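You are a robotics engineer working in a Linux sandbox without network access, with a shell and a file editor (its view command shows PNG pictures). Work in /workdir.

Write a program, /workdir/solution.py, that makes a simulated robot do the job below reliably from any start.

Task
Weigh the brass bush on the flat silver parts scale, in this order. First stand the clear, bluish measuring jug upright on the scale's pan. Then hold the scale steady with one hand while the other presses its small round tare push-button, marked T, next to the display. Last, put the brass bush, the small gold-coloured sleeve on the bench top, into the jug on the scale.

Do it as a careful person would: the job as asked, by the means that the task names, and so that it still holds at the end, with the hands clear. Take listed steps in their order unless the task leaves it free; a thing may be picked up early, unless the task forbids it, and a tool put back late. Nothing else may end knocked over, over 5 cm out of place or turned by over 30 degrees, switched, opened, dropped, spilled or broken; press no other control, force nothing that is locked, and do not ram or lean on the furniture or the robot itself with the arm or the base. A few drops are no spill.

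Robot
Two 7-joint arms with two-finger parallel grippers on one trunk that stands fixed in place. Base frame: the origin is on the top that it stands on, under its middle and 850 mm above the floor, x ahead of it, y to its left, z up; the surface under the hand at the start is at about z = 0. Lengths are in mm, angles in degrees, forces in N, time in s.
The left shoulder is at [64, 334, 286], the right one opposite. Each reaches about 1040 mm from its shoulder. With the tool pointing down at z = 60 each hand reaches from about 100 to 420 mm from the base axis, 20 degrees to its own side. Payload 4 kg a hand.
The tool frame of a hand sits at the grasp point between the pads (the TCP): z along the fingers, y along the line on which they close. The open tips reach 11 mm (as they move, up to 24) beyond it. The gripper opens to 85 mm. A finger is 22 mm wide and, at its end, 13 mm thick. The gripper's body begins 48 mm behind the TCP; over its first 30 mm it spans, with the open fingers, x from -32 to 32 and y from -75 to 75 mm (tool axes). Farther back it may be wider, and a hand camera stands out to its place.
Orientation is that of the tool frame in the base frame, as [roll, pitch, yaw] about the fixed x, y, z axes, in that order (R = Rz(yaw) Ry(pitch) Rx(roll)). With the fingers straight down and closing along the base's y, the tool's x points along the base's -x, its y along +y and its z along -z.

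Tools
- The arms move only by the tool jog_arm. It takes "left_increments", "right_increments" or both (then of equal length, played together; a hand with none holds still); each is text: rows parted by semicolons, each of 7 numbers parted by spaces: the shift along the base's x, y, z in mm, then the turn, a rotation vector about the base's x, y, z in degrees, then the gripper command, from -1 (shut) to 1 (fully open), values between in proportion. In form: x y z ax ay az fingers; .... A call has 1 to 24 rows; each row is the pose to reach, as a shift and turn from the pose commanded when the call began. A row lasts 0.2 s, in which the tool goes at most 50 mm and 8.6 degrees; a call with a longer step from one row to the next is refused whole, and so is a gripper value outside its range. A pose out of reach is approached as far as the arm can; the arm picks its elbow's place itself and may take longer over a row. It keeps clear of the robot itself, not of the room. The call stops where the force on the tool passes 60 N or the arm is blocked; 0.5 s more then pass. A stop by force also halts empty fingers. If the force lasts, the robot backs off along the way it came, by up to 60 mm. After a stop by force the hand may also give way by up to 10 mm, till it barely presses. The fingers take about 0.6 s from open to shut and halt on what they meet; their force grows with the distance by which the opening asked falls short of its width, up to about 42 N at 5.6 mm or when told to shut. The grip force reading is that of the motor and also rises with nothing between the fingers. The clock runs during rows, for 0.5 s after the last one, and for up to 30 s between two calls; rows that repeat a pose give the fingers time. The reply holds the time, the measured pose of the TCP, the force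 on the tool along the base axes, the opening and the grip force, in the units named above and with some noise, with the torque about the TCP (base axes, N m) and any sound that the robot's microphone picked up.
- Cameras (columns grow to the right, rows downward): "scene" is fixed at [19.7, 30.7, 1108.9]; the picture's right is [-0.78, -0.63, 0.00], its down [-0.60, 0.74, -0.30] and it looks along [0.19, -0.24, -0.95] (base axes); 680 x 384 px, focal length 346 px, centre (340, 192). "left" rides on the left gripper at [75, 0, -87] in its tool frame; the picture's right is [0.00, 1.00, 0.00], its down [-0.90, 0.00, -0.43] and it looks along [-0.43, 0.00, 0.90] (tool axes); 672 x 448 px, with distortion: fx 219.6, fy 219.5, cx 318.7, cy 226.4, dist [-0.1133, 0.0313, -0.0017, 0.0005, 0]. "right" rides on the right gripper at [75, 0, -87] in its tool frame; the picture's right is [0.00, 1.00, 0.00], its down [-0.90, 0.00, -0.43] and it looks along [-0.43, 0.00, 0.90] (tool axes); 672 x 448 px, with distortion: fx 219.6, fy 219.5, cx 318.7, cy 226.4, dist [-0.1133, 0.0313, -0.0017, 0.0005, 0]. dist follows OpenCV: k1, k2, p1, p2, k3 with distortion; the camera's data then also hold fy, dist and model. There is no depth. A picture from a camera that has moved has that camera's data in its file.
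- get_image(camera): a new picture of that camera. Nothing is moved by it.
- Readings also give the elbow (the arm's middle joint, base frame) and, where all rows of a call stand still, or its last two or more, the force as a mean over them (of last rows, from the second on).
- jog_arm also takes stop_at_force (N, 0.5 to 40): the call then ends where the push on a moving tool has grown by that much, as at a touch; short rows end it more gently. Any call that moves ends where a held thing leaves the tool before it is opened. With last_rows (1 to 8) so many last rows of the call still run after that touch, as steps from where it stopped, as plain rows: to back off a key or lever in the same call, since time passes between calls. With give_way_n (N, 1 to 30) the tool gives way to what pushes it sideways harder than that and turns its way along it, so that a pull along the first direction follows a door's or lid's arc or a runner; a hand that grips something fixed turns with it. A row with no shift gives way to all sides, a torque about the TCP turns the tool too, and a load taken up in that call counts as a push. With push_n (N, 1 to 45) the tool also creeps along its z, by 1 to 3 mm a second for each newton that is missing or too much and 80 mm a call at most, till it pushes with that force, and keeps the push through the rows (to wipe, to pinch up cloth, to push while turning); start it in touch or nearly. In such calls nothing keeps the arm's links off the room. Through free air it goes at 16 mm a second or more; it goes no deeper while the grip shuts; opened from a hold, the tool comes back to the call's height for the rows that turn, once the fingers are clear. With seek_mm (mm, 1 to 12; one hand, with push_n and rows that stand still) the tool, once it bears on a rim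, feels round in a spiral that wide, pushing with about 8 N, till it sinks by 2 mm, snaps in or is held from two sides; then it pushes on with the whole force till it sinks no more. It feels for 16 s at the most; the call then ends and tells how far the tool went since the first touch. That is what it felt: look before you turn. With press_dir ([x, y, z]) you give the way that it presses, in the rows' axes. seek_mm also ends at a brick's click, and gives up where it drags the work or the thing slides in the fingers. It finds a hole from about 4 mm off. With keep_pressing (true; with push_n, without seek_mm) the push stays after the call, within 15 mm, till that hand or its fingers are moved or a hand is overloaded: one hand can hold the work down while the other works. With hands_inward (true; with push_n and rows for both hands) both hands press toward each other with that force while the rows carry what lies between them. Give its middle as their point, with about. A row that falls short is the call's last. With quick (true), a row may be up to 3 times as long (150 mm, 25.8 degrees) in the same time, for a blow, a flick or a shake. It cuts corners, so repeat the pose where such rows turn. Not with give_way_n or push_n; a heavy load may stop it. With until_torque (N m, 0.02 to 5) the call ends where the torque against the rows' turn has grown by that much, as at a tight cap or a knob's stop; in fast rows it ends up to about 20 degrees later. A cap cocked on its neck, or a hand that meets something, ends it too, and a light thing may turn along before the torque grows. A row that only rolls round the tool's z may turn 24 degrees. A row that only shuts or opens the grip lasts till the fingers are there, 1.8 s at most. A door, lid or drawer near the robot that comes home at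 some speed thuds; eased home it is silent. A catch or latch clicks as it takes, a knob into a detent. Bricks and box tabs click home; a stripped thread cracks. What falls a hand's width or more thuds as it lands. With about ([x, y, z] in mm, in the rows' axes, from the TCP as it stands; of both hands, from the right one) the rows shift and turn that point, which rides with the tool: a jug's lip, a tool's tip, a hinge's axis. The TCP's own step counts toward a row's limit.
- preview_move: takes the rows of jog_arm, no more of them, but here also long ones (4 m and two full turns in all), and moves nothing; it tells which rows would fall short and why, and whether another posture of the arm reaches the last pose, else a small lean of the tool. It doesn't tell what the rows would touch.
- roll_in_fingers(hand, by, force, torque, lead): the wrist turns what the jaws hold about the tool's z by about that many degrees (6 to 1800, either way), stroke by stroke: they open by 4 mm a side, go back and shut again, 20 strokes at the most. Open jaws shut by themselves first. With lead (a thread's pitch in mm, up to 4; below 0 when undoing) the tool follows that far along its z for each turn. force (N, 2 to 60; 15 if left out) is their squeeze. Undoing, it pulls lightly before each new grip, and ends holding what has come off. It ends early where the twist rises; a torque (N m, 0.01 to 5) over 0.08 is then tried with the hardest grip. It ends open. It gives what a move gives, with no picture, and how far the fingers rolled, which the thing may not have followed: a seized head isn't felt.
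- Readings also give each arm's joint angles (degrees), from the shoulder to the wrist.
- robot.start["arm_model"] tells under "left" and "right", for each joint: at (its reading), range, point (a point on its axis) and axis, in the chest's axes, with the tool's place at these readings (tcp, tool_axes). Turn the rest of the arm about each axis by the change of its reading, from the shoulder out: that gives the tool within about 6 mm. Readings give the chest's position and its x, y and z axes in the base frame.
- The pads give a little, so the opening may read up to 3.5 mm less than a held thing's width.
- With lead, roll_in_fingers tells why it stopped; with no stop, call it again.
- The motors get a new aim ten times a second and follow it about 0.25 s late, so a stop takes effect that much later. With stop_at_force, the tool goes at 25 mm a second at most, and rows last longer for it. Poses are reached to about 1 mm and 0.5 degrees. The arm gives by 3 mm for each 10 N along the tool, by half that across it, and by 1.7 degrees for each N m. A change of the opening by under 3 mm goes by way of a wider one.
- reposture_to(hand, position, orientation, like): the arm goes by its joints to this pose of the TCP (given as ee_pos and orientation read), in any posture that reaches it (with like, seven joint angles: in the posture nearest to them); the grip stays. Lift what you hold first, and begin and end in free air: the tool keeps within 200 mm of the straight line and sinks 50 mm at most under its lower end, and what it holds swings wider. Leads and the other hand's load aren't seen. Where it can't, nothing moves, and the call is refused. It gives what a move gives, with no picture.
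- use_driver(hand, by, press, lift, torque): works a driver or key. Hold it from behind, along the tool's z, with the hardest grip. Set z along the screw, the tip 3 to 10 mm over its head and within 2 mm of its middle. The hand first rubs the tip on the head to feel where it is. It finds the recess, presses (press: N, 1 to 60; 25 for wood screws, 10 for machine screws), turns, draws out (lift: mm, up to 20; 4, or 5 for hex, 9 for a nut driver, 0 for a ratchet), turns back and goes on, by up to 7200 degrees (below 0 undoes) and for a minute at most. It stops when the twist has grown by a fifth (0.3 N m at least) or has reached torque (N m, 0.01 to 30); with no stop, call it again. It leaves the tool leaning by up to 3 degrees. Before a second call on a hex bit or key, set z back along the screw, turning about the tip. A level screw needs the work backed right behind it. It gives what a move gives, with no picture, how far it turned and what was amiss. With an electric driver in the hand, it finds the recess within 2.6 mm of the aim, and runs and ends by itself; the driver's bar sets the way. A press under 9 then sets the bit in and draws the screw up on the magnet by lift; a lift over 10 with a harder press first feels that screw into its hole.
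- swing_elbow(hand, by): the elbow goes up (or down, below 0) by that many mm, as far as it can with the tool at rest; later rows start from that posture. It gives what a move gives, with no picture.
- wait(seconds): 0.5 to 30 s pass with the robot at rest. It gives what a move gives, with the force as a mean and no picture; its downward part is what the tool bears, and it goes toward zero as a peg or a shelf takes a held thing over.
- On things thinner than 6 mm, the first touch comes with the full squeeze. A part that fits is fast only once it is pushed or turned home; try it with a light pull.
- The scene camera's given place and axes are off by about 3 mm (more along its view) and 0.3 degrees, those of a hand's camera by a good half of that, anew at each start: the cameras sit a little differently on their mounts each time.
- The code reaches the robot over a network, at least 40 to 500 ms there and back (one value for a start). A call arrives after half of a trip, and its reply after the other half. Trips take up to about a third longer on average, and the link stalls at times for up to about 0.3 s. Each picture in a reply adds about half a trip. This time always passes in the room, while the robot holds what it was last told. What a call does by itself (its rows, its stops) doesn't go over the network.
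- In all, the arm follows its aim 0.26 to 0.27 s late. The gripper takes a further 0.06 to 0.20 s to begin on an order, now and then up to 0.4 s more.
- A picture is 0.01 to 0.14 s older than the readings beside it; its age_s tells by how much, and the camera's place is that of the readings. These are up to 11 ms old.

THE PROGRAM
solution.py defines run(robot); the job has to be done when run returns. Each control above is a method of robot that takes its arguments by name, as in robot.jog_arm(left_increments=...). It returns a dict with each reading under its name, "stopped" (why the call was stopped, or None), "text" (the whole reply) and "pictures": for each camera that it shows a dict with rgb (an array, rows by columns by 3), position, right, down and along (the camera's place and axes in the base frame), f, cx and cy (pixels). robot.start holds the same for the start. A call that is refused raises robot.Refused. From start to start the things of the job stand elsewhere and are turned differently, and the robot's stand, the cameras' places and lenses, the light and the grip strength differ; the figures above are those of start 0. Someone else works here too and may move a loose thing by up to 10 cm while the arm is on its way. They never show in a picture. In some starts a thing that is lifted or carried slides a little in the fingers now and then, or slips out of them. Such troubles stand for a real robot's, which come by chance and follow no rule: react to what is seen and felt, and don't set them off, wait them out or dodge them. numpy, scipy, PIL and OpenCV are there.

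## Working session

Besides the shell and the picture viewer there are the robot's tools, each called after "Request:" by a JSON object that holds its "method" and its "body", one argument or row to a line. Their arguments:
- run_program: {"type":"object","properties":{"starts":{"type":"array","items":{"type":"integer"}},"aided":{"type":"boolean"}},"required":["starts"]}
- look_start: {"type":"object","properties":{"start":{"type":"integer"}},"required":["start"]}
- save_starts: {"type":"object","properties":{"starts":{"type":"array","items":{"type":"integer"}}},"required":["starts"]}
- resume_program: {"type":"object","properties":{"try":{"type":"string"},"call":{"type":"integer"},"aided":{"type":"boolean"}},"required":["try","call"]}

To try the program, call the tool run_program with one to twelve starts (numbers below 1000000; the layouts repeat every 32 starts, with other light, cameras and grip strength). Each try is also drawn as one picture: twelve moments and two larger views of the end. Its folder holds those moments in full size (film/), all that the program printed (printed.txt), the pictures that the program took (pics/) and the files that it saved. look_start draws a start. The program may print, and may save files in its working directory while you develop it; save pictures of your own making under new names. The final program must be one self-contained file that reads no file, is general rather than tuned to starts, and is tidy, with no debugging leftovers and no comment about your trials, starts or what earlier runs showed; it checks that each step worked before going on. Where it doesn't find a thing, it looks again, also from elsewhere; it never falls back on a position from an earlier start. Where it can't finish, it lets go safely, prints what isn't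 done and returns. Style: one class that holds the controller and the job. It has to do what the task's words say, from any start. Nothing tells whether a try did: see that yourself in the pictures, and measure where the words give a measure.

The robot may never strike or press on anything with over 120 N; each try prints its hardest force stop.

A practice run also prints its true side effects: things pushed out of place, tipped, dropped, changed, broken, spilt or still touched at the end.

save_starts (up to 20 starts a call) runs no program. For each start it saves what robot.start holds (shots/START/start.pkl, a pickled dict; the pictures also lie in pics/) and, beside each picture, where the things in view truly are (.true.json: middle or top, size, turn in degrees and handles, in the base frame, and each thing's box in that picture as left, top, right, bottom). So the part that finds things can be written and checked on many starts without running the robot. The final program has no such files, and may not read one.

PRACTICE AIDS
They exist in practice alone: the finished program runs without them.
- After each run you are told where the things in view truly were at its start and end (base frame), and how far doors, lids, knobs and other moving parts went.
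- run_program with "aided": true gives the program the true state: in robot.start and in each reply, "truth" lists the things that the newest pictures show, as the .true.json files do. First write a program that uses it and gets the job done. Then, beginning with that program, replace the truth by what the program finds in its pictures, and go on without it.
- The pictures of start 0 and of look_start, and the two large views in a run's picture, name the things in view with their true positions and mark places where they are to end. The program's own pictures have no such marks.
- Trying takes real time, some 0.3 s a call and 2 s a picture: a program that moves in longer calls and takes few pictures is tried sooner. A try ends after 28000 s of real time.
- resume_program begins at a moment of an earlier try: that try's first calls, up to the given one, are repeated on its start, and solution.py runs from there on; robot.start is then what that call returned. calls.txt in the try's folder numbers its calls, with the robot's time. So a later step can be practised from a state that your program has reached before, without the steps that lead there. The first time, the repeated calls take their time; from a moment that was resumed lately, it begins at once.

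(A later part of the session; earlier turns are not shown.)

```bash
cd /workdir && cat src/e_job.py
```

```text
# ---------------------------------------------------------------- the controller and the job
class BushWeigher:
    """Looks, plans and moves both arms; a step that goes wrong raises RuntimeError."""

    ATTEMPTS = 6
    HOLD_FORCE = 10.0
    PINCH_OPENING, BUSH_OPENING = 48.0, 62.0
    JUG_HOVER, JUG_CARRY, BUSH_HOVER, TOUCH_HOVER = 66.0, 52.0, 60.0, 32.0
    BUSH_GRIP_HEIGHT, BUSH_DEPTH, DROP_HOVER = 31.0, 62.0, 120.0

    def __init__(self, robot):
        self.robot = robot
        self.state = robot.start
        self.opening = {hand: FULL_OPENING for hand in HANDS}
        self.places = {}
        self.load = {hand: None for hand in HANDS}
        self.failed_postures = {hand: [] for hand in HANDS}
        self.random = np.random.default_rng(0)
        self.unseen = np.ones(GRID_SHAPE, bool)
        self.clutter_distance = None

    # ------------------------------------------------------------ readings
    @staticmethod
    def other(hand):
        return HANDS[hand == "left"]

    def joints(self, hand):
        return np.array(self.state[f"{hand}_joint angles"], float)

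    def pose(self, hand):
        axes = Rotation.from_euler("xyz", self.state[f"{hand}_orientation"], degrees=True)
        return pose_from(self.state[f"{hand}_ee_pos"], axes.as_matrix())

    def width(self, hand):
        return self.state[f"{hand}_gripper_width"]

    def tool(self, hand):
        """Balls that cover the gripper and what it holds, in the tool frame."""
        balls = hand_balls(self.width(hand))
        return balls if self.load[hand] is None else np.vstack([balls, self.load[hand]["balls"]])

    def arm(self, hand):
        return arm_balls(hand, self.joints(hand), self.tool(hand))

    # ------------------------------------------------------------ moving
    def jog(self, hand, rows, **options):
        """Play rows of shift and turn; returns why the call stopped, if it did."""
        command = 2 * self.opening[hand] / FULL_OPENING - 1
        text = ";".join(" ".join(f"{value:.3f}" for value in (*row, command)) for row in rows)
        self.state = self.robot.jog_arm(**{f"{hand}_increments": text}, **options)
        return self.state["stopped"]

    def shift(self, hand, target, speed=120.0, **options):
        """Move the tool in a straight line; returns why it stopped, if it did."""
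        here = self.pose(hand)
        spin = Rotation.from_matrix(pose_axes(target) @ pose_axes(here).T).as_rotvec(degrees=True)
        move = np.concatenate([target[:3] - here[:3], spin])
        count = max(np.linalg.norm(move[:3]) / (0.2 * speed), np.linalg.norm(spin) / 5)
        count = min(int(count) + 1, 24)
        stopped = self.jog(hand, np.linspace(0, move, count + 1)[1:], **options)
        if not stopped and np.linalg.norm(self.pose(hand)[:3] - target[:3]) > 6:
            self.failed_postures[hand].append(self.joints(hand))
            raise RuntimeError(f"the {hand} hand fell short of its aim")
        return stopped

    def rise(self, hand, height, speed=120.0):
        return self.shift(hand, raised(self.pose(hand), height), speed)

    def set_opening(self, hand, opening):
        if opening != self.opening[hand]:
            self.opening[hand] = opening
            self.jog(hand, np.zeros((1, 6)))

    def wait(self, seconds):
        self.state = self.robot.wait(seconds=seconds)

    def follow(self, hand, corners):
        """Go through these postures, in steps short enough to stay on the planned path."""
        for corner in corners:
            start = self.joints(hand)
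            count = int(np.abs(corner - start)[:6].max() / 55) + 1
            for joints in np.linspace(start, corner, count + 1)[1:]:
                position, axes = tool_frame(hand, joints)
                orientation = Rotation.from_matrix(axes).as_euler("xyz", degrees=True)
                try:
                    self.state = self.robot.reposture_to(
                        hand=hand, position=position.tolist(), orientation=orientation.tolist(),
                        like=joints.tolist())
                except self.robot.Refused:
                    self.failed_postures[hand].append(joints)
                    raise
                self.check_load(hand)
                if self.state["stopped"]:
                    raise RuntimeError(f"the {hand} arm was stopped: {self.state['stopped']}")

    def travel(self, hand, goal):
        if np.abs(goal - self.joints(hand)).max() > 1.5:
            self.follow(hand, self.route(hand, goal))

    def park(self, hand):
        """Raise the hand on its own side, out of the other arm's way."""
        if np.abs(self.joints(hand) - PARKED)[:6].max() > 8:
            self.travel(hand, np.append(PARKED[:6], np.clip(self.joints(hand)[6], -150, 150)))

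    # ------------------------------------------------------------ planning
    def clearance(self, hand, balls, partner, touching=None):
        """Least gap from an arm's balls to the robot, the bench and the known things.

        touching is the name of a thing that the fingers may meet, and how far the rest of the
        hand may go down into it.
        """
        fixed = [TRUNK_BALLS, mirrored(self.other(hand), COLUMN_BALLS)]
        gap = gaps(balls, np.vstack(fixed + ([] if partner is None else [partner]))).min(-1)
        lower, upper = balls[..., UPPER_ARM_BALLS + 3:, :], balls[..., :UPPER_ARM_BALLS, :]
        gap = np.minimum(gap, gaps(lower, mirrored(hand, COLUMN_BALLS)).min(-1))
        gap = np.minimum(gap, gaps(lower, upper).min(-1))
        body = balls[..., :BODY_BALLS, :]
        gap = np.minimum(gap, (body[..., 2] - body[..., 3]).min(-1) - SCALE_TOP)
        for name in POSTS.keys() & self.places.keys():
            posts = np.c_[on_thing(self.places[name], POSTS[name][:, :3]), POSTS[name][:, 3]]
            if touching and name == touching[0]:
                near = 2 * post_gaps(body, posts - [0, 0, touching[1], 0])
            else:
                near = post_gaps(balls, posts)
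            gap = np.minimum(gap, near.min(-1))
        return gap

    def clutter_cost(self, balls):
        """How near the balls come to space that no picture has shown to be empty."""
        cells = np.moveaxis((balls[..., :3] - GRID_ORIGIN) / GRID_STEP, -1, 0)
        gap = ndimage.map_coordinates(self.clutter_distance, cells, order=1, mode="nearest")
        return 12 * shortfall(np.maximum(gap - balls[..., 3], -25), 25).max(-1)

    def posture_cost(self, hand, joints, tool, partner, touching=None):
        """How cramped postures are; infinite for those that cannot be used."""
        cost = np.full(joints.shape[:-1], np.inf)
        usable = joint_room(joints) > 2.5
        parts = [np.zeros(0)]
        for start in range(0, usable.sum(), 1000):
            chunk = joints[usable][start:start + 1000]
            balls = arm_balls(hand, chunk, tool)
            gap = self.clearance(hand, balls, partner, touching)
            part = (40 * shortfall(joint_room(chunk), 18) + 10 * shortfall(abs(chunk[:, 5]), 20)
                    + 50 * shortfall(gap, 40) + self.clutter_cost(balls))
            for failed in self.failed_postures[hand]:
                part += 80 * shortfall(np.abs(chunk - failed).max(-1), 40)
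            parts.append(np.where(gap > 3, part, np.inf))
        cost[usable] = np.concatenate(parts)
        return cost

    def rate_poses(self, hand, poses, hover, tool, partner, touching=None, start=None):
        """Cost of coming down onto each pose from above, and the postures above and on it."""
        joints = solve_arm(hand, raised(poses, hover)[:, None], ARM_STYLES)
        natural = (joint_room(joints) > 2.5) & (np.abs(joints[..., [2, 4]]).max(-1) < 115)
        index, style = np.nonzero(natural)
        above = joints[index, style]
        pairs = np.stack([above, nudge_arm(hand, poses[index], above)], 1)
        cost = self.posture_cost(hand, pairs, tool, partner, touching).max(-1)
        cost += 0.1 * np.abs(ARM_STYLES[style, 0]) + 0.05 * np.abs(above[:, [2, 4]]).sum(-1)
        if start is not None:
            cost += 0.04 * np.abs(above - start).max(-1)
        best_cost, best = np.full(len(poses), np.inf), np.zeros((len(poses), 2, 7))
        for k in np.argsort(-cost):
            best_cost[index[k]], best[index[k]] = cost[k], pairs[k]
        return best_cost, best

    def parked_partner(self, hand):
        return arm_balls(self.other(hand), PARKED, hand_balls(FULL_OPENING))

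    def lowest(self, hand, joints):
        """Height of the lowest point of the forearm, the hand and its load."""
        balls = arm_balls(hand, joints, self.tool(hand))[..., UPPER_ARM_BALLS - 2:, :]
        return (balls[..., 2] - balls[..., 3]).min(-1)

    def gap(self, hand, joints):
        return self.clearance(hand, arm_balls(hand, joints, self.tool(hand)),
                              self.arm(self.other(hand)))

    def is_free(self, hand, corners, margin):
        """Whether a path keeps a margin, and its height, wherever its two ends do."""
        path = joint_path(corners)
        room, height = joint_room(path), self.lowest(hand, path)
        if (room.min() < min(2, room[[0, -1]].min())
                or height.min() < min(CLUTTER_TOP, height[[0, -1]].min() - 6)):
            return False
        gap = self.gap(hand, path)
        return gap.min() > min(margin, gap[[0, -1]].min() - 3)

    def way_up(self, hand, joints):
        """Postures from this one steeply up to above all clutter."""
        reach, angle, righting = combinations((0, 25, 55), range(0, 360, 45), (0, 12))
        corners = [joints]
        while self.lowest(hand, corners[-1]) < CLUTTER_TOP:
            pose = pose_from(*tool_frame(hand, corners[-1]))
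            poses = np.tile(raised(pose, min(55, CLUTTER_TOP + 15 - self.lowest(hand, corners[-1]))),
                            (len(reach), 1))
            poses[:, :3] += reach[:, None] * heading(angle)
            poses[:, 5] -= np.clip(pose[5], -righting, righting)
            options = nudge_arm(hand, poses, np.tile(corners[-1], (len(poses), 1)))
            cost = 0.1 * (reach + righting) + self.posture_cost(
                hand, options, self.tool(hand), self.arm(self.other(hand)))
            free = (options[k] for k in ranked(cost)
                    if self.is_free(hand, [corners[-1], options[k]], 12))
            corners.append(next(free, None))
            if corners[-1] is None or len(corners) > 12:
                self.failed_postures[hand].append(joints)
                raise RuntimeError(f"the {hand} arm has no way up")
        return self.straightened(hand, corners)

    def straightened(self, hand, corners):
        """Leave out the corners that hardly change a path."""
        def clutter(some):
            return self.clutter_cost(arm_balls(hand, joint_path(some), self.tool(hand))).max()

        kept, index = [corners[0]], 0
        while index < len(corners) - 1:
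            for end in range(len(corners) - 1, index, -1):
                short = [corners[index], corners[end]]
                if end == index + 1 or (self.is_free(hand, short, 20)
                                        and clutter(short) < clutter(corners[index:end + 1]) + 2):
                    break
            kept.append(corners[end])
            index = end
        return kept

    def way_across(self, hand, first, last):
        """Postures to pass between two high ones, so as to miss the robot itself."""
        spread = np.array([35, 25, 30, 25, 20, 25, 10.0]) * self.random.uniform(0.2, 1.5, (800, 1))
        vias = (first + last) / 2 + spread * self.random.normal(size=spread.shape)
        vias = vias[(joint_room(vias) > 8) & (self.lowest(hand, vias) > CLUTTER_TOP)]
        vias = vias[self.gap(hand, vias) > 35]
        length = np.linalg.norm(vias - first, axis=-1) + np.linalg.norm(vias - last, axis=-1)
        for detour in itertools.chain([[]], vias[np.argsort(length), None], zip(vias, vias[1:])):
            if self.is_free(hand, [first, *detour, last], 25):
                return list(detour)
        self.failed_postures[hand].append(last)
        raise RuntimeError(f"the {hand} arm has no free way")

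    def route(self, hand, goal):
        """Postures that lead to goal: up, across above all clutter, and down."""
        start = self.joints(hand)
        track = tool_frame(hand, joint_path([start, goal]))[0]
        if (apart(track, track[-1]).max() < 110 and np.abs(goal - start).max() < 60
                and self.is_free(hand, [start, goal], 20)):
            return [goal]
        up, down = self.way_up(hand, start), self.way_up(hand, goal)[::-1]
        return up[1:] + self.way_across(hand, up[-1], down[0]) + down

    def low_route(self, hand, goal):
        """Cost and postures of the best way to carry a load to goal, low over the bench."""
        start = self.joints(hand)
        ends = pose_from(*tool_frame(hand, np.array([start, goal])))
        yaws = np.unwrap(pose_from(*tool_frame(hand, joint_path([start, goal])))[:, 3], period=360)
        ends[:, 3] = yaws[[0, -1]]
        length = max(apart(*ends), 1.0)
        count = int(max(length / 150, np.abs(goal - start)[:6].max() / 35)) + 1
        climbs = [(0.0, 1.0)]
        if ends[1, 2] > ends[0, 2] + 40:
            climbs = [(max(1 - 220 / length, 0), max(1 - 150 / length, 0.01)),
                      (0.0, np.clip(1 - 150 / length, 0.01, 0.15))]
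        best = np.inf, None
        for early, climb in enumerate(climbs):
            share = np.linspace(0, 1, max(count, 2) + 1)
            share = np.union1d(share[np.abs(share[:, None] - climb).min(-1) > 0.1], [0, *climb, 1])
            guide = start + np.outer(share, goal - start)
            bow = np.outer(np.sin(np.pi * share), heading(bearing(ends[1] - ends[0]) + 90))
            for bulge in (0, -50, 50, -110, 110, -180, 180, -260, 260):
                poses = ends[0] + np.outer(share, ends[1] - ends[0])
                poses[:, :3] += bulge * bow
                poses[:, 2] = np.interp(share, climb, ends[:, 2])
                corners = nudge_arm(hand, poses, guide)
                if np.isnan(corners).any() or np.abs(np.diff(corners[:, :6], axis=0)).max() > 54:
                    continue
                cost = self.posture_cost(hand, joint_path(corners), self.tool(hand),
                                         self.arm(self.other(hand)))
                cost = (cost.max() + cost.mean()) / 2 + 0.05 * abs(bulge) + 6 * early
                if cost < best[0]:
                    best = cost, corners[1:]
        return best

    def carry(self, hand, poses, hover, extra_cost, touching=None):
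        """Carry the load to above the best of these poses; returns that pose's index."""
        tool = self.tool(hand)
        cost, joints = self.rate_poses(hand, poses, hover, tool, self.arm(self.other(hand)),
                                       touching, self.joints(hand))
        cost += extra_cost
        routes = {k: self.low_route(hand, joints[k, 0]) for k in ranked(cost)[:4]}
< truncated lines 290-301 >
...; plan gives a hand, its posture above the thing and the grasp's pose."""
        for _ in range(4):
            hand, above, grasp_pose = plan()
            self.park(self.other(hand))
            self.set_opening(hand, opening)
            self.travel(hand, above)
            planned = grasp_pose(self.places[name])
            self.find(name, hand)
            pose = grasp_pose(self.places[name])
            if apart(pose, planned) < 20 and abs(wrap(pose[3] - planned[3])) < 15:
                break
        else:
            raise RuntimeError(f"the {name} does not stay in one place")
        self.shift(hand, raised(pose, hover - 20), stop_at_force=5)
        if self.shift(hand, pose, speed=25, stop_at_force=5):
            raise RuntimeError(f"the fingers met something on the way down to the {name}")
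        self.set_opening(hand, 0.0)
        if not widths[0] < self.width(hand) < widths[1]:
            self.set_opening(hand, opening)
            raise RuntimeError(f"the fingers missed the {name}")
        place, here = self.places.pop(name), self.pose(hand)
        balls = JUG_BALLS if name == "jug" else np.array([[0, 0, BUSH_HEIGHT / 2, 25.0]])
        held = placed(placed(balls, place[:3] - here[:3], turn(2, place[3])),
                      np.zeros(3), pose_axes(here).T)
        self.load[hand] = {"name": name, "balls": held, "width": self.width(hand), "from": here}
        return hand, grasp_pose

    def check_load(self, hand):
        load = self.load[hand]
        if load is not None and self.width(hand) < 0.4 * load["width"]:
            self.load[hand] = None
            raise RuntimeError(f"the {load['name']} slipped out of the {hand} hand")

    def let_go(self, hand, opening):
        self.set_opening(hand, opening)
        self.load[hand] = None

    def recover(self):
        """Set down whatever is held and lift both hands off the work."""
        for hand in HANDS:
            load = self.load[hand]
            if load is not None:
                floor = self.pose(hand)
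                floor[2] = load["from"][2] - SCALE_TOP - 5
                self.shift(hand, floor, speed=25, stop_at_force=3)
                self.let_go(hand, self.width(hand) + 20)
            height = JUG_HEIGHT + SCALE_TOP + 45 - self.pose(hand)[2]
            if height > 0:
                self.jog(hand, np.linspace(0, [0, 0, min(height, 70), 0, 0, 0], 5)[1:])

    # ------------------------------------------------------------ step 1: the jug
    def jug_targets(self):
        """Places for the jug on the pan, and a cost for a handle that points at the display."""
        scale, turns = self.places["scale"], np.arange(-180.0, 180.0, 30.0)
        places = np.c_[np.tile(on_thing(scale, PAN), (len(turns), 1)), scale[3] + 90 + turns]
        return places, 20 * (turns / 180) ** 2

    def plan_pinch(self):
        grasps = combinations((-120, -90, -60, 60, 90, 120), (1, -1), (0, -14, 14, -28, 28))
        targets, target_cost = self.jug_targets()
        tool, options = hand_balls(self.PINCH_OPENING), []
        for hand in HANDS:
            partner = self.parked_partner(hand)
            cost, joints = self.rate_poses(hand, pinch_pose(self.places["jug"], grasps),
                                           self.JUG_HOVER, tool, partner, ("jug", 0), self.joints(hand))
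            cost += 0.3 * np.abs(grasps[2])
            options += [(cost[k], hand, joints[k, 0], grasps[:, k])
                        for k in np.nonzero(np.isfinite(cost))[0]]
        best = np.inf, None
        for cost, hand, above, grasp in sorted(options, key=lambda option: option[0]):
            if cost > best[0]:
                break
            onward, _ = self.rate_poses(hand, pinch_pose(targets, grasp), self.JUG_CARRY - SCALE_TOP,
                                        tool, self.parked_partner(hand), ("jug", 0), above)
            if cost + (onward + target_cost).min() < best[0]:
                best = cost + (onward + target_cost).min(), (hand, above, grasp)
        if best[1] is None:
            raise RuntimeError("no hand can take the jug to the scale")
        hand, above, grasp = best[1]
        return hand, above, lambda place: pinch_pose(place, grasp)

    def jug_is_on_pan(self):
        return apart(self.places["jug"], on_thing(self.places["scale"], PAN)) < 18

    def stand_jug_on_scale(self):
        self.find("scale")
        self.find("jug")
        if self.jug_is_on_pan():
            return
        hand, grasp_pose = self.pick_up("jug", self.plan_pinch, self.PINCH_OPENING,
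                                        self.JUG_HOVER, (1.8, 12.0))
        self.rise(hand, self.JUG_CARRY - self.load[hand]["from"][2] + JUG_HEIGHT - 6, speed=70)
        self.check_load(hand)
        for _ in range(4):
            targets, cost = self.jug_targets()
            choice = self.carry(hand, grasp_pose(targets), self.JUG_CARRY - SCALE_TOP, cost)
            self.find("scale", hand)
            target = np.append(on_thing(self.places["scale"], PAN), targets[choice, 3])
            if apart(target, targets[choice]) < 20:
                break
        else:
            raise RuntimeError("the scale does not stay in one place")
        pose = grasp_pose(target)
        self.shift(hand, raised(pose, self.JUG_CARRY - SCALE_TOP - 4))
        touched = self.shift(hand, raised(pose, -8), speed=12, stop_at_force=3)
        self.check_load(hand)
        if not touched:
            raise RuntimeError("the jug did not meet the pan")
        self.let_go(hand, 36.0)
        self.places["jug"] = target
        self.shift(hand, raised(pose, self.JUG_HOVER), speed=70)
        self.find("jug", hand)
        if not self.jug_is_on_pan():
            raise RuntimeError("the jug does not stand in the middle of the pan")

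    # ------------------------------------------------------------ step 2: the tare
    def plan_tare(self):
        """For the holding and the pressing hand: which one, its posture, its spot, yaw and lean."""
        yaws, leans = combinations(range(0, 360, 20), (-34, -24, -15, 24, 34, 44, 55, 66))
        tool, options = hand_balls(0.0), {}
        for hand, (role, spots) in itertools.product(HANDS, {"hold": HOLD_SPOTS,
                                                            "press": BUTTON[None]}.items()):
            spot, way = combinations(range(len(spots)), range(len(yaws))).astype(int)
            poses = touch_pose(on_thing(self.places["scale"], spots[spot]), yaws[way], leans[way])
            cost, joints = self.rate_poses(hand, poses, self.TOUCH_HOVER, tool, None,
                                           start=self.joints(hand))
            cost += 0.2 * np.abs(leans[way]) + 6 * (spot > 0)
            options[hand, role] = [
                (cost[k], arm_balls(hand, joints[k, 1], tool),
                 (hand, joints[k, 0], spots[spot[k]], yaws[way[k]], leans[way[k]]))
                for k in ranked(cost)]
        best = np.inf, None
        for holder in HANDS:
            holds = options[holder, "hold"]
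            if not holds:
                continue
            hold_cost, hold_balls = (np.array([hold[k] for hold in holds]) for k in (0, 1))
            for press_cost, press_balls, press in options[self.other(holder), "press"]:
                gap = gaps(hold_balls, press_balls).min(-1)
                cost = np.where(gap > 10, press_cost + hold_cost + 60 * shortfall(gap, 55), np.inf)
                if cost.min() < best[0]:
                    best = cost.min(), (holds[cost.argmin()][2], press)
        if best[1] is None:
            raise RuntimeError("the two hands cannot reach the scale together")
        return best[1]

    def hold_scale(self, hand, pose):
        self.shift(hand, raised(pose, 12), stop_at_force=4)
        if not self.shift(hand, raised(pose, -8), speed=8, stop_at_force=3):
            raise RuntimeError("the holding hand did not meet the scale")
        self.jog(hand, np.zeros((6, 6)), push_n=self.HOLD_FORCE, press_dir=[0, 0, -1],
                 keep_pressing=True)
        self.check_hold(hand, pose)

    def check_hold(self, hand, pose):
        if (self.state[f"{hand}_contact_force"][2] < self.HOLD_FORCE / 2
                or abs(self.pose(hand)[2] - pose[2]) > 8):
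            raise RuntimeError("the scale is not held")

    def press_button(self, hand, pose):
        """Press till the button clicks, trying close beside the aim if it does not."""
        for aside in [np.zeros(3), *(6 * heading(pose[3] + np.array([0, 180, 90, 270])))]:
            aim = pose + np.append(aside, np.zeros(3))
            self.shift(hand, raised(aim, 7), speed=60, stop_at_force=4)
            self.shift(hand, raised(aim, -8), speed=5, stop_at_force=6)
            clicked = "click" in self.state.get("heard", "")
            self.rise(hand, 10, speed=10)
            if clicked:
                return
        raise RuntimeError("the tare button did not click")

    def tare(self):
        for _ in range(4):
            touches = self.plan_tare()
            planned = self.places["scale"]
            self.bring_hands({hand: joints for hand, joints, *_ in touches})
            holder, presser = touches[0][0], touches[1][0]
            self.find("scale", presser, holder)
            if (apart(self.places["scale"], planned) < 15
                    and abs(wrap(self.places["scale"][3] - planned[3])) < 8):
                break
            self.find("jug", presser, holder)
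        else:
            raise RuntimeError("the scale does not stay in one place")
        hold, press = (touch_pose(on_thing(self.places["scale"], spot), yaw, lean)
                       for _, _, spot, yaw, lean in touches)
        self.hold_scale(holder, hold)
        self.press_button(presser, press)
        self.wait(2.0)  # The scale takes its zero a moment after the button is let go.
        self.check_hold(holder, hold)
        self.rise(holder, 6, speed=6)
        self.shift(holder, raised(hold, self.TOUCH_HOVER))
        self.shift(presser, raised(press, self.TOUCH_HOVER))
        self.check_display(presser, holder)

    def bring_hands(self, goals):
        """Take both arms to their postures, in an order in which neither blocks the other."""
        tool = hand_balls(0.0)
        for hand in HANDS:
            self.set_opening(hand, 0.0)

        def room(hand):
            return gaps(arm_balls(hand, goals[hand], tool), self.arm(self.other(hand))).min()

        first = max(HANDS, key=room)
        if room(first) < 30:
            self.park(self.other(first))
        for hand in (first, self.other(first)):
            self.travel(hand, goals[hand])

    # ------------------------------------------------------------ step 3: the bush
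    def bush_pose(self, place, yaw, lean):
        return make_pose(place[:3] + self.BUSH_GRIP_HEIGHT * UP, yaw, 0.0, lean)

    def drop_poses(self):
        """Tool poses deep in the jug, and their cost: toward the spout the fingers have most room."""
        jug = self.places["jug"]
        turns, leans = combinations(range(0, 360, 15), (0, -10, 10, -20, 20))
        roomy = np.abs(np.sin(np.radians(turns))) > 0.95
        mouth = jug[:3] + JUG_HEIGHT * UP - 3 * np.outer(roomy, heading(jug[3]))
        poses = make_pose(mouth, jug[3] + turns, 0.0, leans)
        depth = self.BUSH_DEPTH - np.abs(leans) - 14 * ~roomy
        poses[:, :2] += KNUCKLE_SETBACK * pose_axes(poses)[:, :2, 2]
        cost = 0.8 * np.abs(leans) + 12 * np.minimum(np.abs(np.cos(np.radians(turns))), 0.5) + 8 * ~roomy
        return raised(poses, -depth), cost

    def plan_bush_grip(self):
        yaws, leans = combinations(range(0, 360, 15), (0, -12, 12, -24, 24, -36, 36))
        drops, drop_cost = self.drop_poses()
        tool, best = hand_balls(self.BUSH_OPENING), (np.inf, None)
        for hand in HANDS:
            partner = self.parked_partner(hand)
            cost, joints = self.rate_poses(hand, self.bush_pose(self.places["bush"], yaws, leans),
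                                           self.BUSH_HOVER, tool, partner, ("bush", 0), self.joints(hand))
            onward, _ = self.rate_poses(hand, drops, self.DROP_HOVER, hand_balls(2 * BUSH_SLEEVE),
                                        partner, ("jug", self.BUSH_DEPTH))
            cost += 0.4 * np.abs(leans) + (onward + drop_cost).min()
            if cost.min() < best[0]:
                k = cost.argmin()
                best = cost[k], (hand, joints[k, 0], yaws[k], leans[k])
        if best[1] is None:
            raise RuntimeError("no hand can take the bush to the jug")
        hand, above, yaw, lean = best[1]
        return hand, above, lambda place: self.bush_pose(place, yaw, lean)

    def put_bush_in_jug(self):
        self.find("bush")
        hand, _ = self.pick_up("bush", self.plan_bush_grip, self.BUSH_OPENING, self.BUSH_HOVER,
                               (22.0, 46.0))
        self.rise(hand, 45.0, speed=70)
        self.check_load(hand)
        for _ in range(4):
            poses, cost = self.drop_poses()
            choice = self.carry(hand, poses, self.DROP_HOVER, cost, ("jug", self.BUSH_DEPTH))
            self.find("jug", hand)
            pose = self.drop_poses()[0][choice]
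            if apart(pose, poses[choice]) < 20:
                break
        else:
            raise RuntimeError("the jug does not stay in one place")
        self.shift(hand, raised(pose, self.DROP_HOVER - 8))
        self.shift(hand, raised(pose, 50), speed=60)
        if self.shift(hand, pose, speed=20, stop_at_force=3):
            self.rise(hand, 8)
        self.check_load(hand)
        self.let_go(hand, self.width(hand) + 4)
        self.set_opening(hand, 10.0)
        self.shift(hand, raised(pose, self.DROP_HOVER), speed=80)
        self.check_bush_in_jug(hand)

    # ------------------------------------------------------------ the whole job
    def attempt(self, step):
        """Try a step till it has worked; tells whether it did."""
        for count in range(self.ATTEMPTS):
            try:
                if count:
                    self.recover()
                step()
                return True
            except (RuntimeError, self.robot.Refused) as trouble:
                print(f"Setback: {trouble}.")
        return False

    def clear_hands(self):
        for hand in sorted(HANDS, key=lambda hand: -self.pose(hand)[2]):
            self.park(hand)

    def run(self):
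        steps = [("standing the jug on the scale", self.stand_jug_on_scale),
                 ("taring the scale", self.tare),
                 ("putting the bush into the jug", self.put_bush_in_jug)]
        self.survey()
        while steps and self.attempt(steps[0][1]):
            steps.pop(0)
        if steps:
            self.attempt(self.recover)
        if not self.attempt(self.clear_hands):
            steps.append(("clearing the hands", self.clear_hands))
        print("Not done: " + ", ".join(name for name, _ in steps) + "." if steps else "Done.")


def run(robot):
    BushWeigher(robot).run()
```

```bash
cd /workdir && cat dev/logwrap.py dev/stub.py dev/fake.py dev/data.py dev/lib.py
```

```text
LOG=open('log.txt','w')
def log(*a): print(*a,file=LOG,flush=True)
_print=print
def print(*a,**k):
    _print(*a,**k)
    if 'file' not in k: _print('##',*a,file=LOG,flush=True)


class LogRobot:
    """Dev only: logs every call, keeps the truth."""
    def __init__(s,robot):
        s.r=robot; s.start=robot.start; s.Refused=robot.Refused; s.T={}; s.n=0; s.shots=[]; s.upd(robot.start,'start'); s.state=robot.start
    def upd(s,r,tag):
        t=r.get('truth'); s.seen=set()
        if t:
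            for x in (t['things'] if isinstance(t,dict) else t):
                n=x['name']; s.seen.add(n)
                if n in('measuring jug','parts scale','brass bush') and n in s.T and (np.abs(np.subtract(x['centre'],s.T[n]['centre'])).max()>2 or x['tilt']!=s.T[n]['tilt']): log('      truth',n,x['centre'],x['yaw'],x['tilt'])
                if n in('measuring jug','parts scale','brass bush') and n in s.T and np.abs(np.subtract(x['centre'],s.T[n]['centre']))[:2].max()>12 and x['centre'][2]==s.T[n]['centre'][2] and x['foot_top_z'][0]<20: print(s.n,'MOVED',n,s.T[n]['centre'],x['centre'],x['yaw']-s.T[n]['yaw'])
                s.T[n]=x
    def __getattr__(s,name):
        f=getattr(s.r,name)
        def call(**kw):
            import time
            s.n+=1; t0=time.process_time()
            try: r=f(**kw)
            except s.Refused as e:
                log(s.n,name,'REFUSED',str(e)[:300],kw); raise
            h=kw.get('hand') or ('left' if 'left_increments' in kw else 'right' if 'right_increments' in kw else None)
            extra={k:v for k,v in r.items() if not k.startswith(('left_','right_','chest','stopped')) and k not in('text','t','truth','pictures','taken') and 'allow a turn' not in k}
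            I=lambda v:'['+' '.join('%d'%round(a) for a in v)+']'
            if name=='get_image': log(s.n,'pic',kw['camera'])
            elif h:
                dq=' dq=%d'%np.abs(np.subtract(kw['like'],r[h+'_joint angles'])).max() if 'like' in kw else ''
                log(s.n,'t%.0f'%r['t'],name[:3],h[0],I(r[h+'_ee_pos']),'q',I(r[h+'_joint angles'])+dq,'F',I(r[h+'_contact_force']),'w',r[h+'_gripper_width'],('STOP '+r['stopped'][:90] if 'as much as was asked' not in r['stopped'] else 'touch') if r['stopped'] else '',extra or '')
            else: log(s.n,name,extra or '')
            if name!='get_image' and name!='preview_move': s.state=r
            s.upd(r,name)
            if r.get('heard') and 'click' not in r['heard']: print(s.n,'heard',r['heard'])
            if name=='get_image':
                s.shots.append(dict(n=s.n,camera=kw['camera'],pic=r['pictures'][kw['camera']],state={k:v for k,v in s.state.items() if k.startswith(('left_','right_'))},truth={k:s.T[k] for k in ('measuring jug','jug','parts scale','brass bush') if k in s.T},seen=sorted(s.seen),tag=getattr(s,'tag',None) if 'tag' in s.__dict__ else None))
            return r
        return call
    def save(s):
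        import pickle
        for x in s.shots:
            if 'rgb' in x['pic']: x['pic']=dict(x['pic']); x['pic']['png']=cv2.imencode('.png',x['pic'].pop('rgb'))[1]
        pickle.dump(s.shots,open('shots.pkl','wb'))


class Aided(BushWeigher):
    def truth_place(s,name):
        T=s.robot.T
        if name=='scale': t=T['parts scale']; return np.array([*t['centre'][:2],0,t['yaw']],float)
        if name=='bush': t=T['brass bush']; return np.array([*t['centre'][:2],t['foot_top_z'][0],0],float)
        t=T['measuring jug']; return np.array([*(np.array(t['centre'])-14.5*heading(t['yaw']))[:2],t['foot_top_z'][0],t['yaw']],float)
    def survey(s):
        s.clutter_distance=np.full(GRID_SHAPE,300.)
        for n in ('scale','jug','bush'):
            try: s.places[n]=s.truth_place(n)
            except KeyError: pass
    def find(s,name,*hands):
        s.robot.tag=name
        for c in (*hands,'scene'): s.robot.get_image(camera=c)
        s.places[name]=s.truth_place(name)
    def snap(s,tag,*cams):
        s.robot.tag=tag
        for c in cams: s.robot.get_image(camera=c)
    def set_opening(s,hand,opening):
        if opening==0 and s.opening[hand] in (s.PINCH_OPENING,s.BUSH_OPENING): s.snap('pregrip',hand)
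        if s.load[hand] is not None and opening>0: s.snap('prerelease',hand)
        super().set_opening(hand,opening)
    def carry(s,hand,*a):
        s.snap('held',hand); return super().carry(hand,*a)
    def park(s,hand):
        n=s.robot.n; super().park(hand)
        if n!=s.robot.n: s.snap('parked',hand)
    def check_display(s,*hands):
        s.robot.tag='display0'
        for c in hands: s.robot.get_image(camera=c)
    def check_bush_in_jug(s,hand):
        s.robot.tag='injug'
        for c in (hand,'scene'): s.robot.get_image(camera=c)

def run(robot):
    r=LogRobot(robot)
    try:
        Aided(r).run(); r.tag='end'
        for c in ('scene','left','right'): r.get_image(camera=c)
    finally: r.save()
"""Offline kinematic stand-in for the robot, to test the planner."""
import sys,time,io,contextlib; sys.path.insert(0,'/workdir/dev')
from lib import *
import job as J
from scipy.spatial.transform import Rotation
class Refused(Exception): pass
class Fake:
    Refused=Refused
    def __init__(s,q,places):
        s.q={h:np.array(q[h],float) for h in J.HANDS}; s.w={h:85. for h in J.HANDS}; s.P={k:v.copy() for k,v in places.items()}; s.held={}; s.F={h:0 for h in J.HANDS}; s.t=0; s.log=[]; s.start=s.reply()
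    def reply(s,stopped=None,**kw):
        r=dict(stopped=stopped,t=s.t,**kw)
        for h in J.HANDS:
            p,R=J.tool_frame(h,s.q[h]); r[h+'_ee_pos']=p; r[h+'_orientation']=Rotation.from_matrix(R).as_euler('xyz',degrees=True); r[h+'_joint angles']=s.q[h].copy(); r[h+'_gripper_width']=s.w[h]; r[h+'_contact_force']=[0,0,s.F[h]]
            if h in s.held:
                n,o,Ro=s.held[h]; s.P[n]=np.append(p+R@o,J.bearing((R@Ro)[:,0]))
        return r
    def wait(s,seconds): s.t+=seconds; return s.reply()
    def reposture_to(s,hand,position,orientation,like):
        s.t+=0.9+np.abs(s.q[hand]-like).max()/20; s.q[hand]=np.array(like); s.F[hand]=0; s.log.append((hand,s.q[hand])); return s.reply()
    def jog_arm(s,**kw):
        h='left' if 'left_increments' in kw else 'right'
        rows=np.array([[float(v) for v in r.split()] for r in kw[h+'_increments'].split(';')]); s.t+=0.7+0.2*len(rows)
        assert np.linalg.norm(np.diff(np.vstack([np.zeros(7),rows])[:,:3],axis=0),axis=1).max()<=50 and len(rows)<=24
        p,R=J.tool_frame(h,s.q[h]); stopped=None; extra={}
        if 'push_n' in kw: s.F[h]=kw['push_n']
        elif np.abs(rows[:,:6]).max()>0: s.F[h]=0
        for r in rows:
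            pose=J.pose_from(p+r[:3],Rotation.from_rotvec(r[3:6],degrees=True).as_matrix()@R)
            if 'stop_at_force' in kw:
                tip=J.hand_balls(0)[-5]; low=(pose[:3]+J.pose_axes(pose)@[-11*np.sign(pose[5]),0,24])[2]
                if h in s.held and s.held[h][0]=='jug' and pose[2]<139+(18 if J.apart(s.P['jug'],s.P['scale'])<80 else 0): stopped='touch'; break
                if s.w[h]<1 and low<18: stopped='touch'; extra={'heard':'click'}; break
            q=J.nudge_arm(h,pose,s.q[h])
            if not J.joint_room(q)>0: break
            s.q[h]=q
        s.reply()
        want=(rows[-1,6]+1)*42.5; p,R=J.tool_frame(h,s.q[h])
        if h in s.held:
            if want>s.w[h]:
                n=s.held.pop(h)[0]; s.w[h]=want; s.P[n][2]=18 if J.apart(s.P[n],s.P['scale'])<80 else 0
        else:
            s.w[h]=want
            if want<1 and np.abs(rows[:,:6]).max()==0:
                for n,w,ok in (('jug',5,abs(J.apart(p,s.P['jug'])-57)<5 and abs(p[2]-s.P['jug'][2]-139)<8),('bush',29,J.apart(p,s.P['bush'])<5 and p[2]<60)):
                    if ok: s.w[h]=w; s.held[h]=(n,R.T@(s.P[n][:3]-p),R.T@J.turn(2,s.P[n][3]))
        s.log.append((h,s.q[h]))
        return s.reply(stopped,**extra)
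class Off(J.BushWeigher):
    def survey(s):
        s.clutter_distance=np.full(J.GRID_SHAPE,300.); s.places={k:v.copy() for k,v in s.robot.P.items()}; s.notes=[]
    def find(s,name,*h,**k): s.places[name]=s.robot.P[name].copy()
    def check_display(s,*a): pass
    def check_bush_in_jug(s,*a): pass
    def check_result(s,*a): pass
    def note(s,tag,hand,touch=None):
        q=s.joints(hand); g=s.clearance(hand,s.arm(hand),s.arm(s.other(hand)),touch); s.notes.append(f"{tag}:{hand[0]} {s.pose(hand)[5]:.0f},{J.joint_room(q):.0f},{g:.0f}")
    def low_route(s,h,g):
        r=super().low_route(h,g); s.lr.append(r[0]); return r
    def carry(s,*a):
        s.lr=[]; r=super().carry(*a); s.notes.append('c%.0f'%min(s.lr)); return r
    def let_go(s,hand,o):
        s.note('put',hand,'jug'); super().let_go(hand,o)
    def pick_up(s,name,*a,**k):
        r=super().pick_up(name,*a,**k); s.note(name,r[0],name); return r
    def hold_scale(s,hand,pose): super().hold_scale(hand,pose); s.note('hold',hand)
    def press_button(s,hand,pose): super().press_button(hand,pose); s.note('press',hand)
def places_of(s):
    T=truth(s); a=T['parts scale']; b=T['brass bush']; j=T['measuring jug']
    return dict(scale=np.array([*a['centre'][:2],0,a['yaw']],float),bush=np.array([*b['centre'][:2],0,0],float),jug=np.array([*(np.array(j['centre'])-14.5*J.heading(j['yaw']))[:2],0,j['yaw']],float))
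def trial(tag,q,P,quiet=False):
    r=Fake(q,P); t=time.process_time(); o=Off(r); out=io.StringIO()
    with contextlib.redirect_stdout(out): o.run()
    txt=out.getvalue().replace('\n',' ')
    if not quiet or txt!='Done. ': print(tag,f'cpu{time.process_time()-t:.0f} t{r.t:.0f} n{len(r.log)}',' | '.join(o.notes),txt[:160],flush=True)
    return r,txt
if __name__=='__main__':
    for s in (eval(sys.argv[1]) if len(sys.argv)>1 else range(32)):
        d=start(s); trial(s,{h:d[h+'_joint angles'] for h in J.HANDS},places_of(s))
import sys; sys.path.insert(0,'/workdir/dev')
from lib import *
import job as J
from job import *
def robot_balls(state):
    b=[TRUNK_BALLS]
    for h in HANDS: b+= [mirrored(h,COLUMN_BALLS),arm_balls(h,np.array(state[h+'_joint angles'],float),hand_balls(state[h+'_gripper_width']))]
    return np.vstack(b)
def view(x): return make_view(x['pic'],robot_balls(x['state']))
def all_shots(starts=range(40),runs=('007','012','013')):
    for s in starts: yield from start_shots(s)
    for r in runs:
        for d in sorted(glob.glob(f'/workdir/runs/{r}_*')): yield from run_shots(d)
def show(x,v=None):
    im=x['pic']['rgb'].copy()
    if v is not None: im[::2,::2][v['layers'][::2,::2,3]<5000]=(255,0,255)
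    return im
_c={}
def shot(r):
    a=r['src']
    if a not in _c:
        if len(_c)>3: _c.clear()
        _c[a]=start_shots(a) if isinstance(a,int) else run_shots(a)
    return [x for x in _c[a] if x['id']==r['id']][0]
import json,pickle,numpy as np,cv2
from PIL import Image
def loadpic(path):
    p=json.load(open(path+'.json'))
    for k in ['position','right','down','along','dist']:
        if k in p: p[k]=np.array(p[k],float)
    p['rgb']=np.array(Image.open(path+'.png').convert('RGB'))
    return p
def project(p,X):
    d=np.asarray(X,float)-p['position']
    z=np.maximum(d@p['along'],1e-3); x=d@p['right']/z; y=d@p['down']/z
    if p.get('dist') is not None:
        k1,k2,p1,p2,k3=p['dist']; r2=x*x+y*y; g=1+r2*(k1+r2*(k2+r2*k3))
        x,y=x*g+2*p1*x*y+p2*(r2+2*x*x), y*g+p1*(r2+2*y*y)+2*p2*x*y
    return np.stack([p['f']*x+p['cx'],p.get('fy',p['f'])*y+p['cy']],-1)
def rect(p,o,u,v,nu,nv,step):
    a=(np.arange(nu)-(nu-1)/2)*step; b=(np.arange(nv)-(nv-1)/2)*step
    X=np.array(o,float)+a[None,:,None]*np.array(u,float)+b[:,None,None]*np.array(v,float)
    uv=project(p,X).astype(np.float32)
    return cv2.remap(p['rgb'],uv[...,0],uv[...,1],cv2.INTER_CUBIC)
def truth(s):
    T={}
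    for c in ['scene','left','right']:
        for t in json.load(open(f'/workdir/shots/{s}/pics/000_{c}.true.json'))['things']: T.setdefault(t['name'],t)
    return T
def start(s): return pickle.load(open(f'/workdir/shots/{s}/start.pkl','rb'))
def grid(im,step,every=20):
    im=im.copy(); h,w=im.shape[:2]
    for k in range(-20,21):
        x=int(round((w-1)/2+k*every/step)); y=int(round((h-1)/2+k*every/step))
        c=(255,0,0) if k==0 else (0,255,0)
        if 0<=x<w: im[::3,x]=c
        if 0<=y<h: im[y,::3]=c
    return im
def sheet(ims,cols,path):
    h=max(i.shape[0] for i in ims); w=max(i.shape[1] for i in ims); rows=(len(ims)+cols-1)//cols
    S=np.zeros((rows*h,cols*w,3),np.uint8)
    for k,i in enumerate(ims):
        if i.ndim==2: i=np.dstack([i]*3)
        S[(k//cols)*h:(k//cols)*h+i.shape[0],(k%cols)*w:(k%cols)*w+i.shape[1]]=i
    Image.fromarray(S).save(path)
import glob,os
def tplaces(T):
    P={}
    if 'parts scale' in T: t=T['parts scale']; P['scale']=np.array([*t['centre'][:2],0,t['yaw']],float)
    if 'brass bush' in T: t=T['brass bush']; P['bush']=np.array([*t['centre'][:2],t['foot_top_z'][0],t['tilt']],float)
    if 'measuring jug' in T:
        t=T['measuring jug']; a=np.radians(t['yaw']); P['jug']=np.array([t['centre'][0]-14.5*np.cos(a),t['centre'][1]-14.5*np.sin(a),t['foot_top_z'][0],t['yaw']],float)
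    return P
def arrs(p):
    p=dict(p)
    for k in ['position','right','down','along','dist']:
        if p.get(k) is not None: p[k]=np.array(p[k],float)
    return p
def start_shots(s):
    st=start(s); P=tplaces(truth(s)); out=[]
    for c in ('scene','left','right'):
        seen=[t['name'] for t in json.load(open(f'/workdir/shots/{s}/pics/000_{c}.true.json'))['things']]
        out.append(dict(id=f's{s}{c[0]}',camera=c,pic=arrs(st['pictures'][c]),state=st,P=P,seen=seen,tag='start',n=0))
    return out
def run_shots(d):
    out=[]
    for x in pickle.load(open(d+'/shots.pkl','rb')):
        p=arrs(x['pic']); p['rgb']=cv2.imdecode(p.pop('png'),1)
        out.append(dict(id=os.path.basename(d).replace('_start','_')+':%d%s'%(x['n'],x['camera'][0]),camera=x['camera'],pic=p,state=x['state'],P=tplaces(x['truth']),seen=x['seen'],tag=x['tag'],n=x['n']))
    return out
def crop(p,X,half_mm,size):
    uv=project(p,X); d=(np.asarray(X)-p['position'])@p['along']; h=half_mm*p['f']/max(d,30)
    M=np.array([[2*h/size,0,uv[0]-h],[0,2*h/size,uv[1]-h]])
    return cv2.warpAffine(p['rgb'],M,(size,size),flags=cv2.INTER_CUBIC|cv2.WARP_INVERSE_MAP)
def label(im,t):
    im=np.ascontiguousarray(im); cv2.putText(im,str(t),(2,11),0,0.38,(0,0,0),3); cv2.putText(im,str(t),(2,11),0,0.38,(255,255,0),1); return im
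```

```bash
cd /workdir && sed -n 283,305p src/e_job.py; cat dev/ev.py dev/rep.py dev/t4.py dev/t5.py; ls runs | tr '\n' ' '
```

```text
    def carry(self, hand, poses, hover, extra_cost, touching=None):
        """Carry the load to above the best of these poses; returns that pose's index."""
        tool = self.tool(hand)
        cost, joints = self.rate_poses(hand, poses, hover, tool, self.arm(self.other(hand)),
                                       touching, self.joints(hand))
        cost += extra_cost
        routes = {k: self.low_route(hand, joints[k, 0]) for k in ranked(cost)[:4]}
        if not routes:
            raise RuntimeError(f"the {hand} hand cannot reach the scale with its load")
        best = min(routes, key=lambda k: cost[k] + routes[k][0])
        if np.isfinite(routes[best][0]):
            self.follow(hand, routes[best][1])
        else:
            self.travel(hand, joints[best, 0])
        return best

    # ------------------------------------------------------------ picking up and letting go
    def pick_up(self, name, plan, opening, hover, widths):
        """Grip a thing; plan gives a hand, its posture above the thing and the grasp's pose."""
        for _ in range(4):
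            hand, above, grasp_pose = plan()
            self.park(self.other(hand))
            self.set_opening(hand, opening)
from data import *
import time
from multiprocessing import Pool
what=sys.argv[1].split(',')
def job(a):
    out=[]
    for x in (start_shots(a) if isinstance(a,int) else run_shots(a)):
        v=view(x); P=x['P']
        for n in what:
            if n not in P: continue
            t=time.process_time()
            f=locate_scale(v) if n=='scale' else (locate_jug if n=='jug' else locate_bush)(v,P.get('scale'))
            out.append(dict(id=x['id'],src=a,tag=x['tag'],cam=x['camera'],name=n,P=P[n],found=f,t=time.process_time()-t,dist=np.linalg.norm(v['position']-P[n][:3]),seen=any(n in s for s in x['seen']),camz=v['position'][2]))
    return out
if __name__=='__main__':
    runs=sys.argv[2].split(',') if len(sys.argv)>2 else ['007','012','013']
    A=(list(range(40)) if len(sys.argv)<=2 else [])+[d for r in runs for d in sorted(glob.glob(f'/workdir/runs/{r}_*'))]
    R=sum(Pool(2).map(job,A,1),[])
    for n in what: pickle.dump([r for r in R if r['name']==n],open(f'/workdir/dev/ev_{n}.pkl','wb'))
from data import *
np.set_printoptions(precision=2,suppress=True,linewidth=200)
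for n in sys.argv[1].split(','):
    R=pickle.load(open(f'dev/ev_{n}.pkl','rb')); print('=====',n,len(R),'cpu',np.percentile([r['t'] for r in R],[50,100]))
    G={}; wrong=[]
    for r in R:
        held=r['P'][2]>25
        good=[f for f in r['found'] if apart(f[1],r['P'])<(25 if r['cam']=='scene' else 15)]
        wrong+=[(round(float(f[0]),2),round(float(f[2]),2),r['id'],r['tag'],int(apart(f[1],r['P'])),f[1].round().astype(int).tolist()) for f in r['found'] if apart(f[1],r['P'])>=(25 if r['cam']=='scene' else 15) and not held]
        if held: continue
        k=('S' if r['cam']=='scene' else 'H')+' '+str(r['tag'] if r['cam']!='scene' or r['tag']=='start' else 'run')
        f=max(good,key=lambda f:f[0]) if good else None
        G.setdefault(k,[]).append((f[0],f[2],apart(f[1],r['P']),abs(wrap(f[1][3]-r['P'][3])),r['id']) if f else (0,0,np.nan,np.nan,r['id']))
    for k in sorted(G):
        a=np.array([g[:4] for g in G[k]],float); ok=a[:,0]>0.45
        if ok.any(): print('%-13s'%k,len(a),'ok',ok.sum(),'score',np.percentile(a[:,0],[0,10,50]),'2nd',np.percentile(a[ok,1],[0,10,50]),'err',np.percentile(a[ok,2],[50,90,100]).round(1),'yaw',np.percentile(a[ok,3],[50,90,100]).round(1) if n!='bush' else '')
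    for w in sorted(wrong,key=lambda w:-w[0])[:int(sys.argv[2]) if len(sys.argv)>2 else 8]: print('  wrong',*w)
from data import *
R=pickle.load(open('dev/ev_bush.pkl','rb')); W=[];M=[]
for r in R:
    if r['P'][2]>5: continue
    w=[f for f in r['found'] if apart(f[1],r['P'])>40]
    if w: f=max(w,key=lambda f:f[0]); W.append((f[0],r,f[1]))
    g=[f[0] for f in r['found'] if apart(f[1],r['P'])<25]
    if (r['tag']=='start' and r['cam']=='scene' or r['tag'] in('bush','pregrip') and r['dist']<300) and max(g,default=0)<0.6: M.append((max(g,default=0),r,r['P']))
W.sort(key=lambda w:-w[0]); seen=set(); ims=[]
for s,r,p in W:
    k=(r['src'],tuple((p[:2]/40).round()))
    if k in seen: continue
    seen.add(k); ims.append(label(crop(shot(r)['pic'],p[:3]+16*UP,60,128),'%s %.2f'%(r['id'][-9:],s)))
    if len(ims)==20: break
for s,r,p in M[:20]: ims.append(label(crop(shot(r)['pic'],p[:3]+16*UP,60,128),'M%s %.2f'%(r['id'][-8:],s)))
sheet(ims,10,'dev/a.png')
from data import *
ims=[]
R={r['id']:r for r in pickle.load(open('dev/ev_scale.pkl','rb'))}
for d in sorted(glob.glob('runs/007_*')+glob.glob('runs/012_*')+glob.glob('runs/013_*')):
    S=run_shots(d); S=[x for x in S if x['camera']!='scene' and x['tag']=='display0']+[x for x in S if x['camera']!='scene' and x['tag']=='injug'][-1:]
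    for x in S:
        v=view(x); P=x['P']['scale']
        P=refined(lambda p,b: fit_scale(v,p,b)+fit_controls(v,p,b)/2,P,0.6)
        a=np.mgrid[18:-18:-0.55,-38:38:0.55]
        X=on_thing(P,DISPLAY+np.dstack([a[1],a[0],0*a[0]]))
        uv=project(v,X).astype(np.float32); rgb=cv2.remap(x['pic']['rgb'],uv,None,cv2.INTER_LINEAR)
        m=np.isnan(sample(v,X)[...,0]); rgb[::3,::3][m[::3,::3]]=(255,0,255)
        ims.append(label(rgb,x['id'][4:]))
sheet(ims,9,'dev/a.png')
003_start0 004_start0 005_start27 006_start27 007_start0 007_start1 007_start2 008_start0 009_start0 010_start0 011_start0 012_start10 012_start3 012_start4 012_start5 012_start6 012_start7 012_start8 012_start9 013_start11 013_start12 013_start13 013_start14 013_start15 013_start16 013_start17 013_start18 013_start19 013_start20 013_start21 
```

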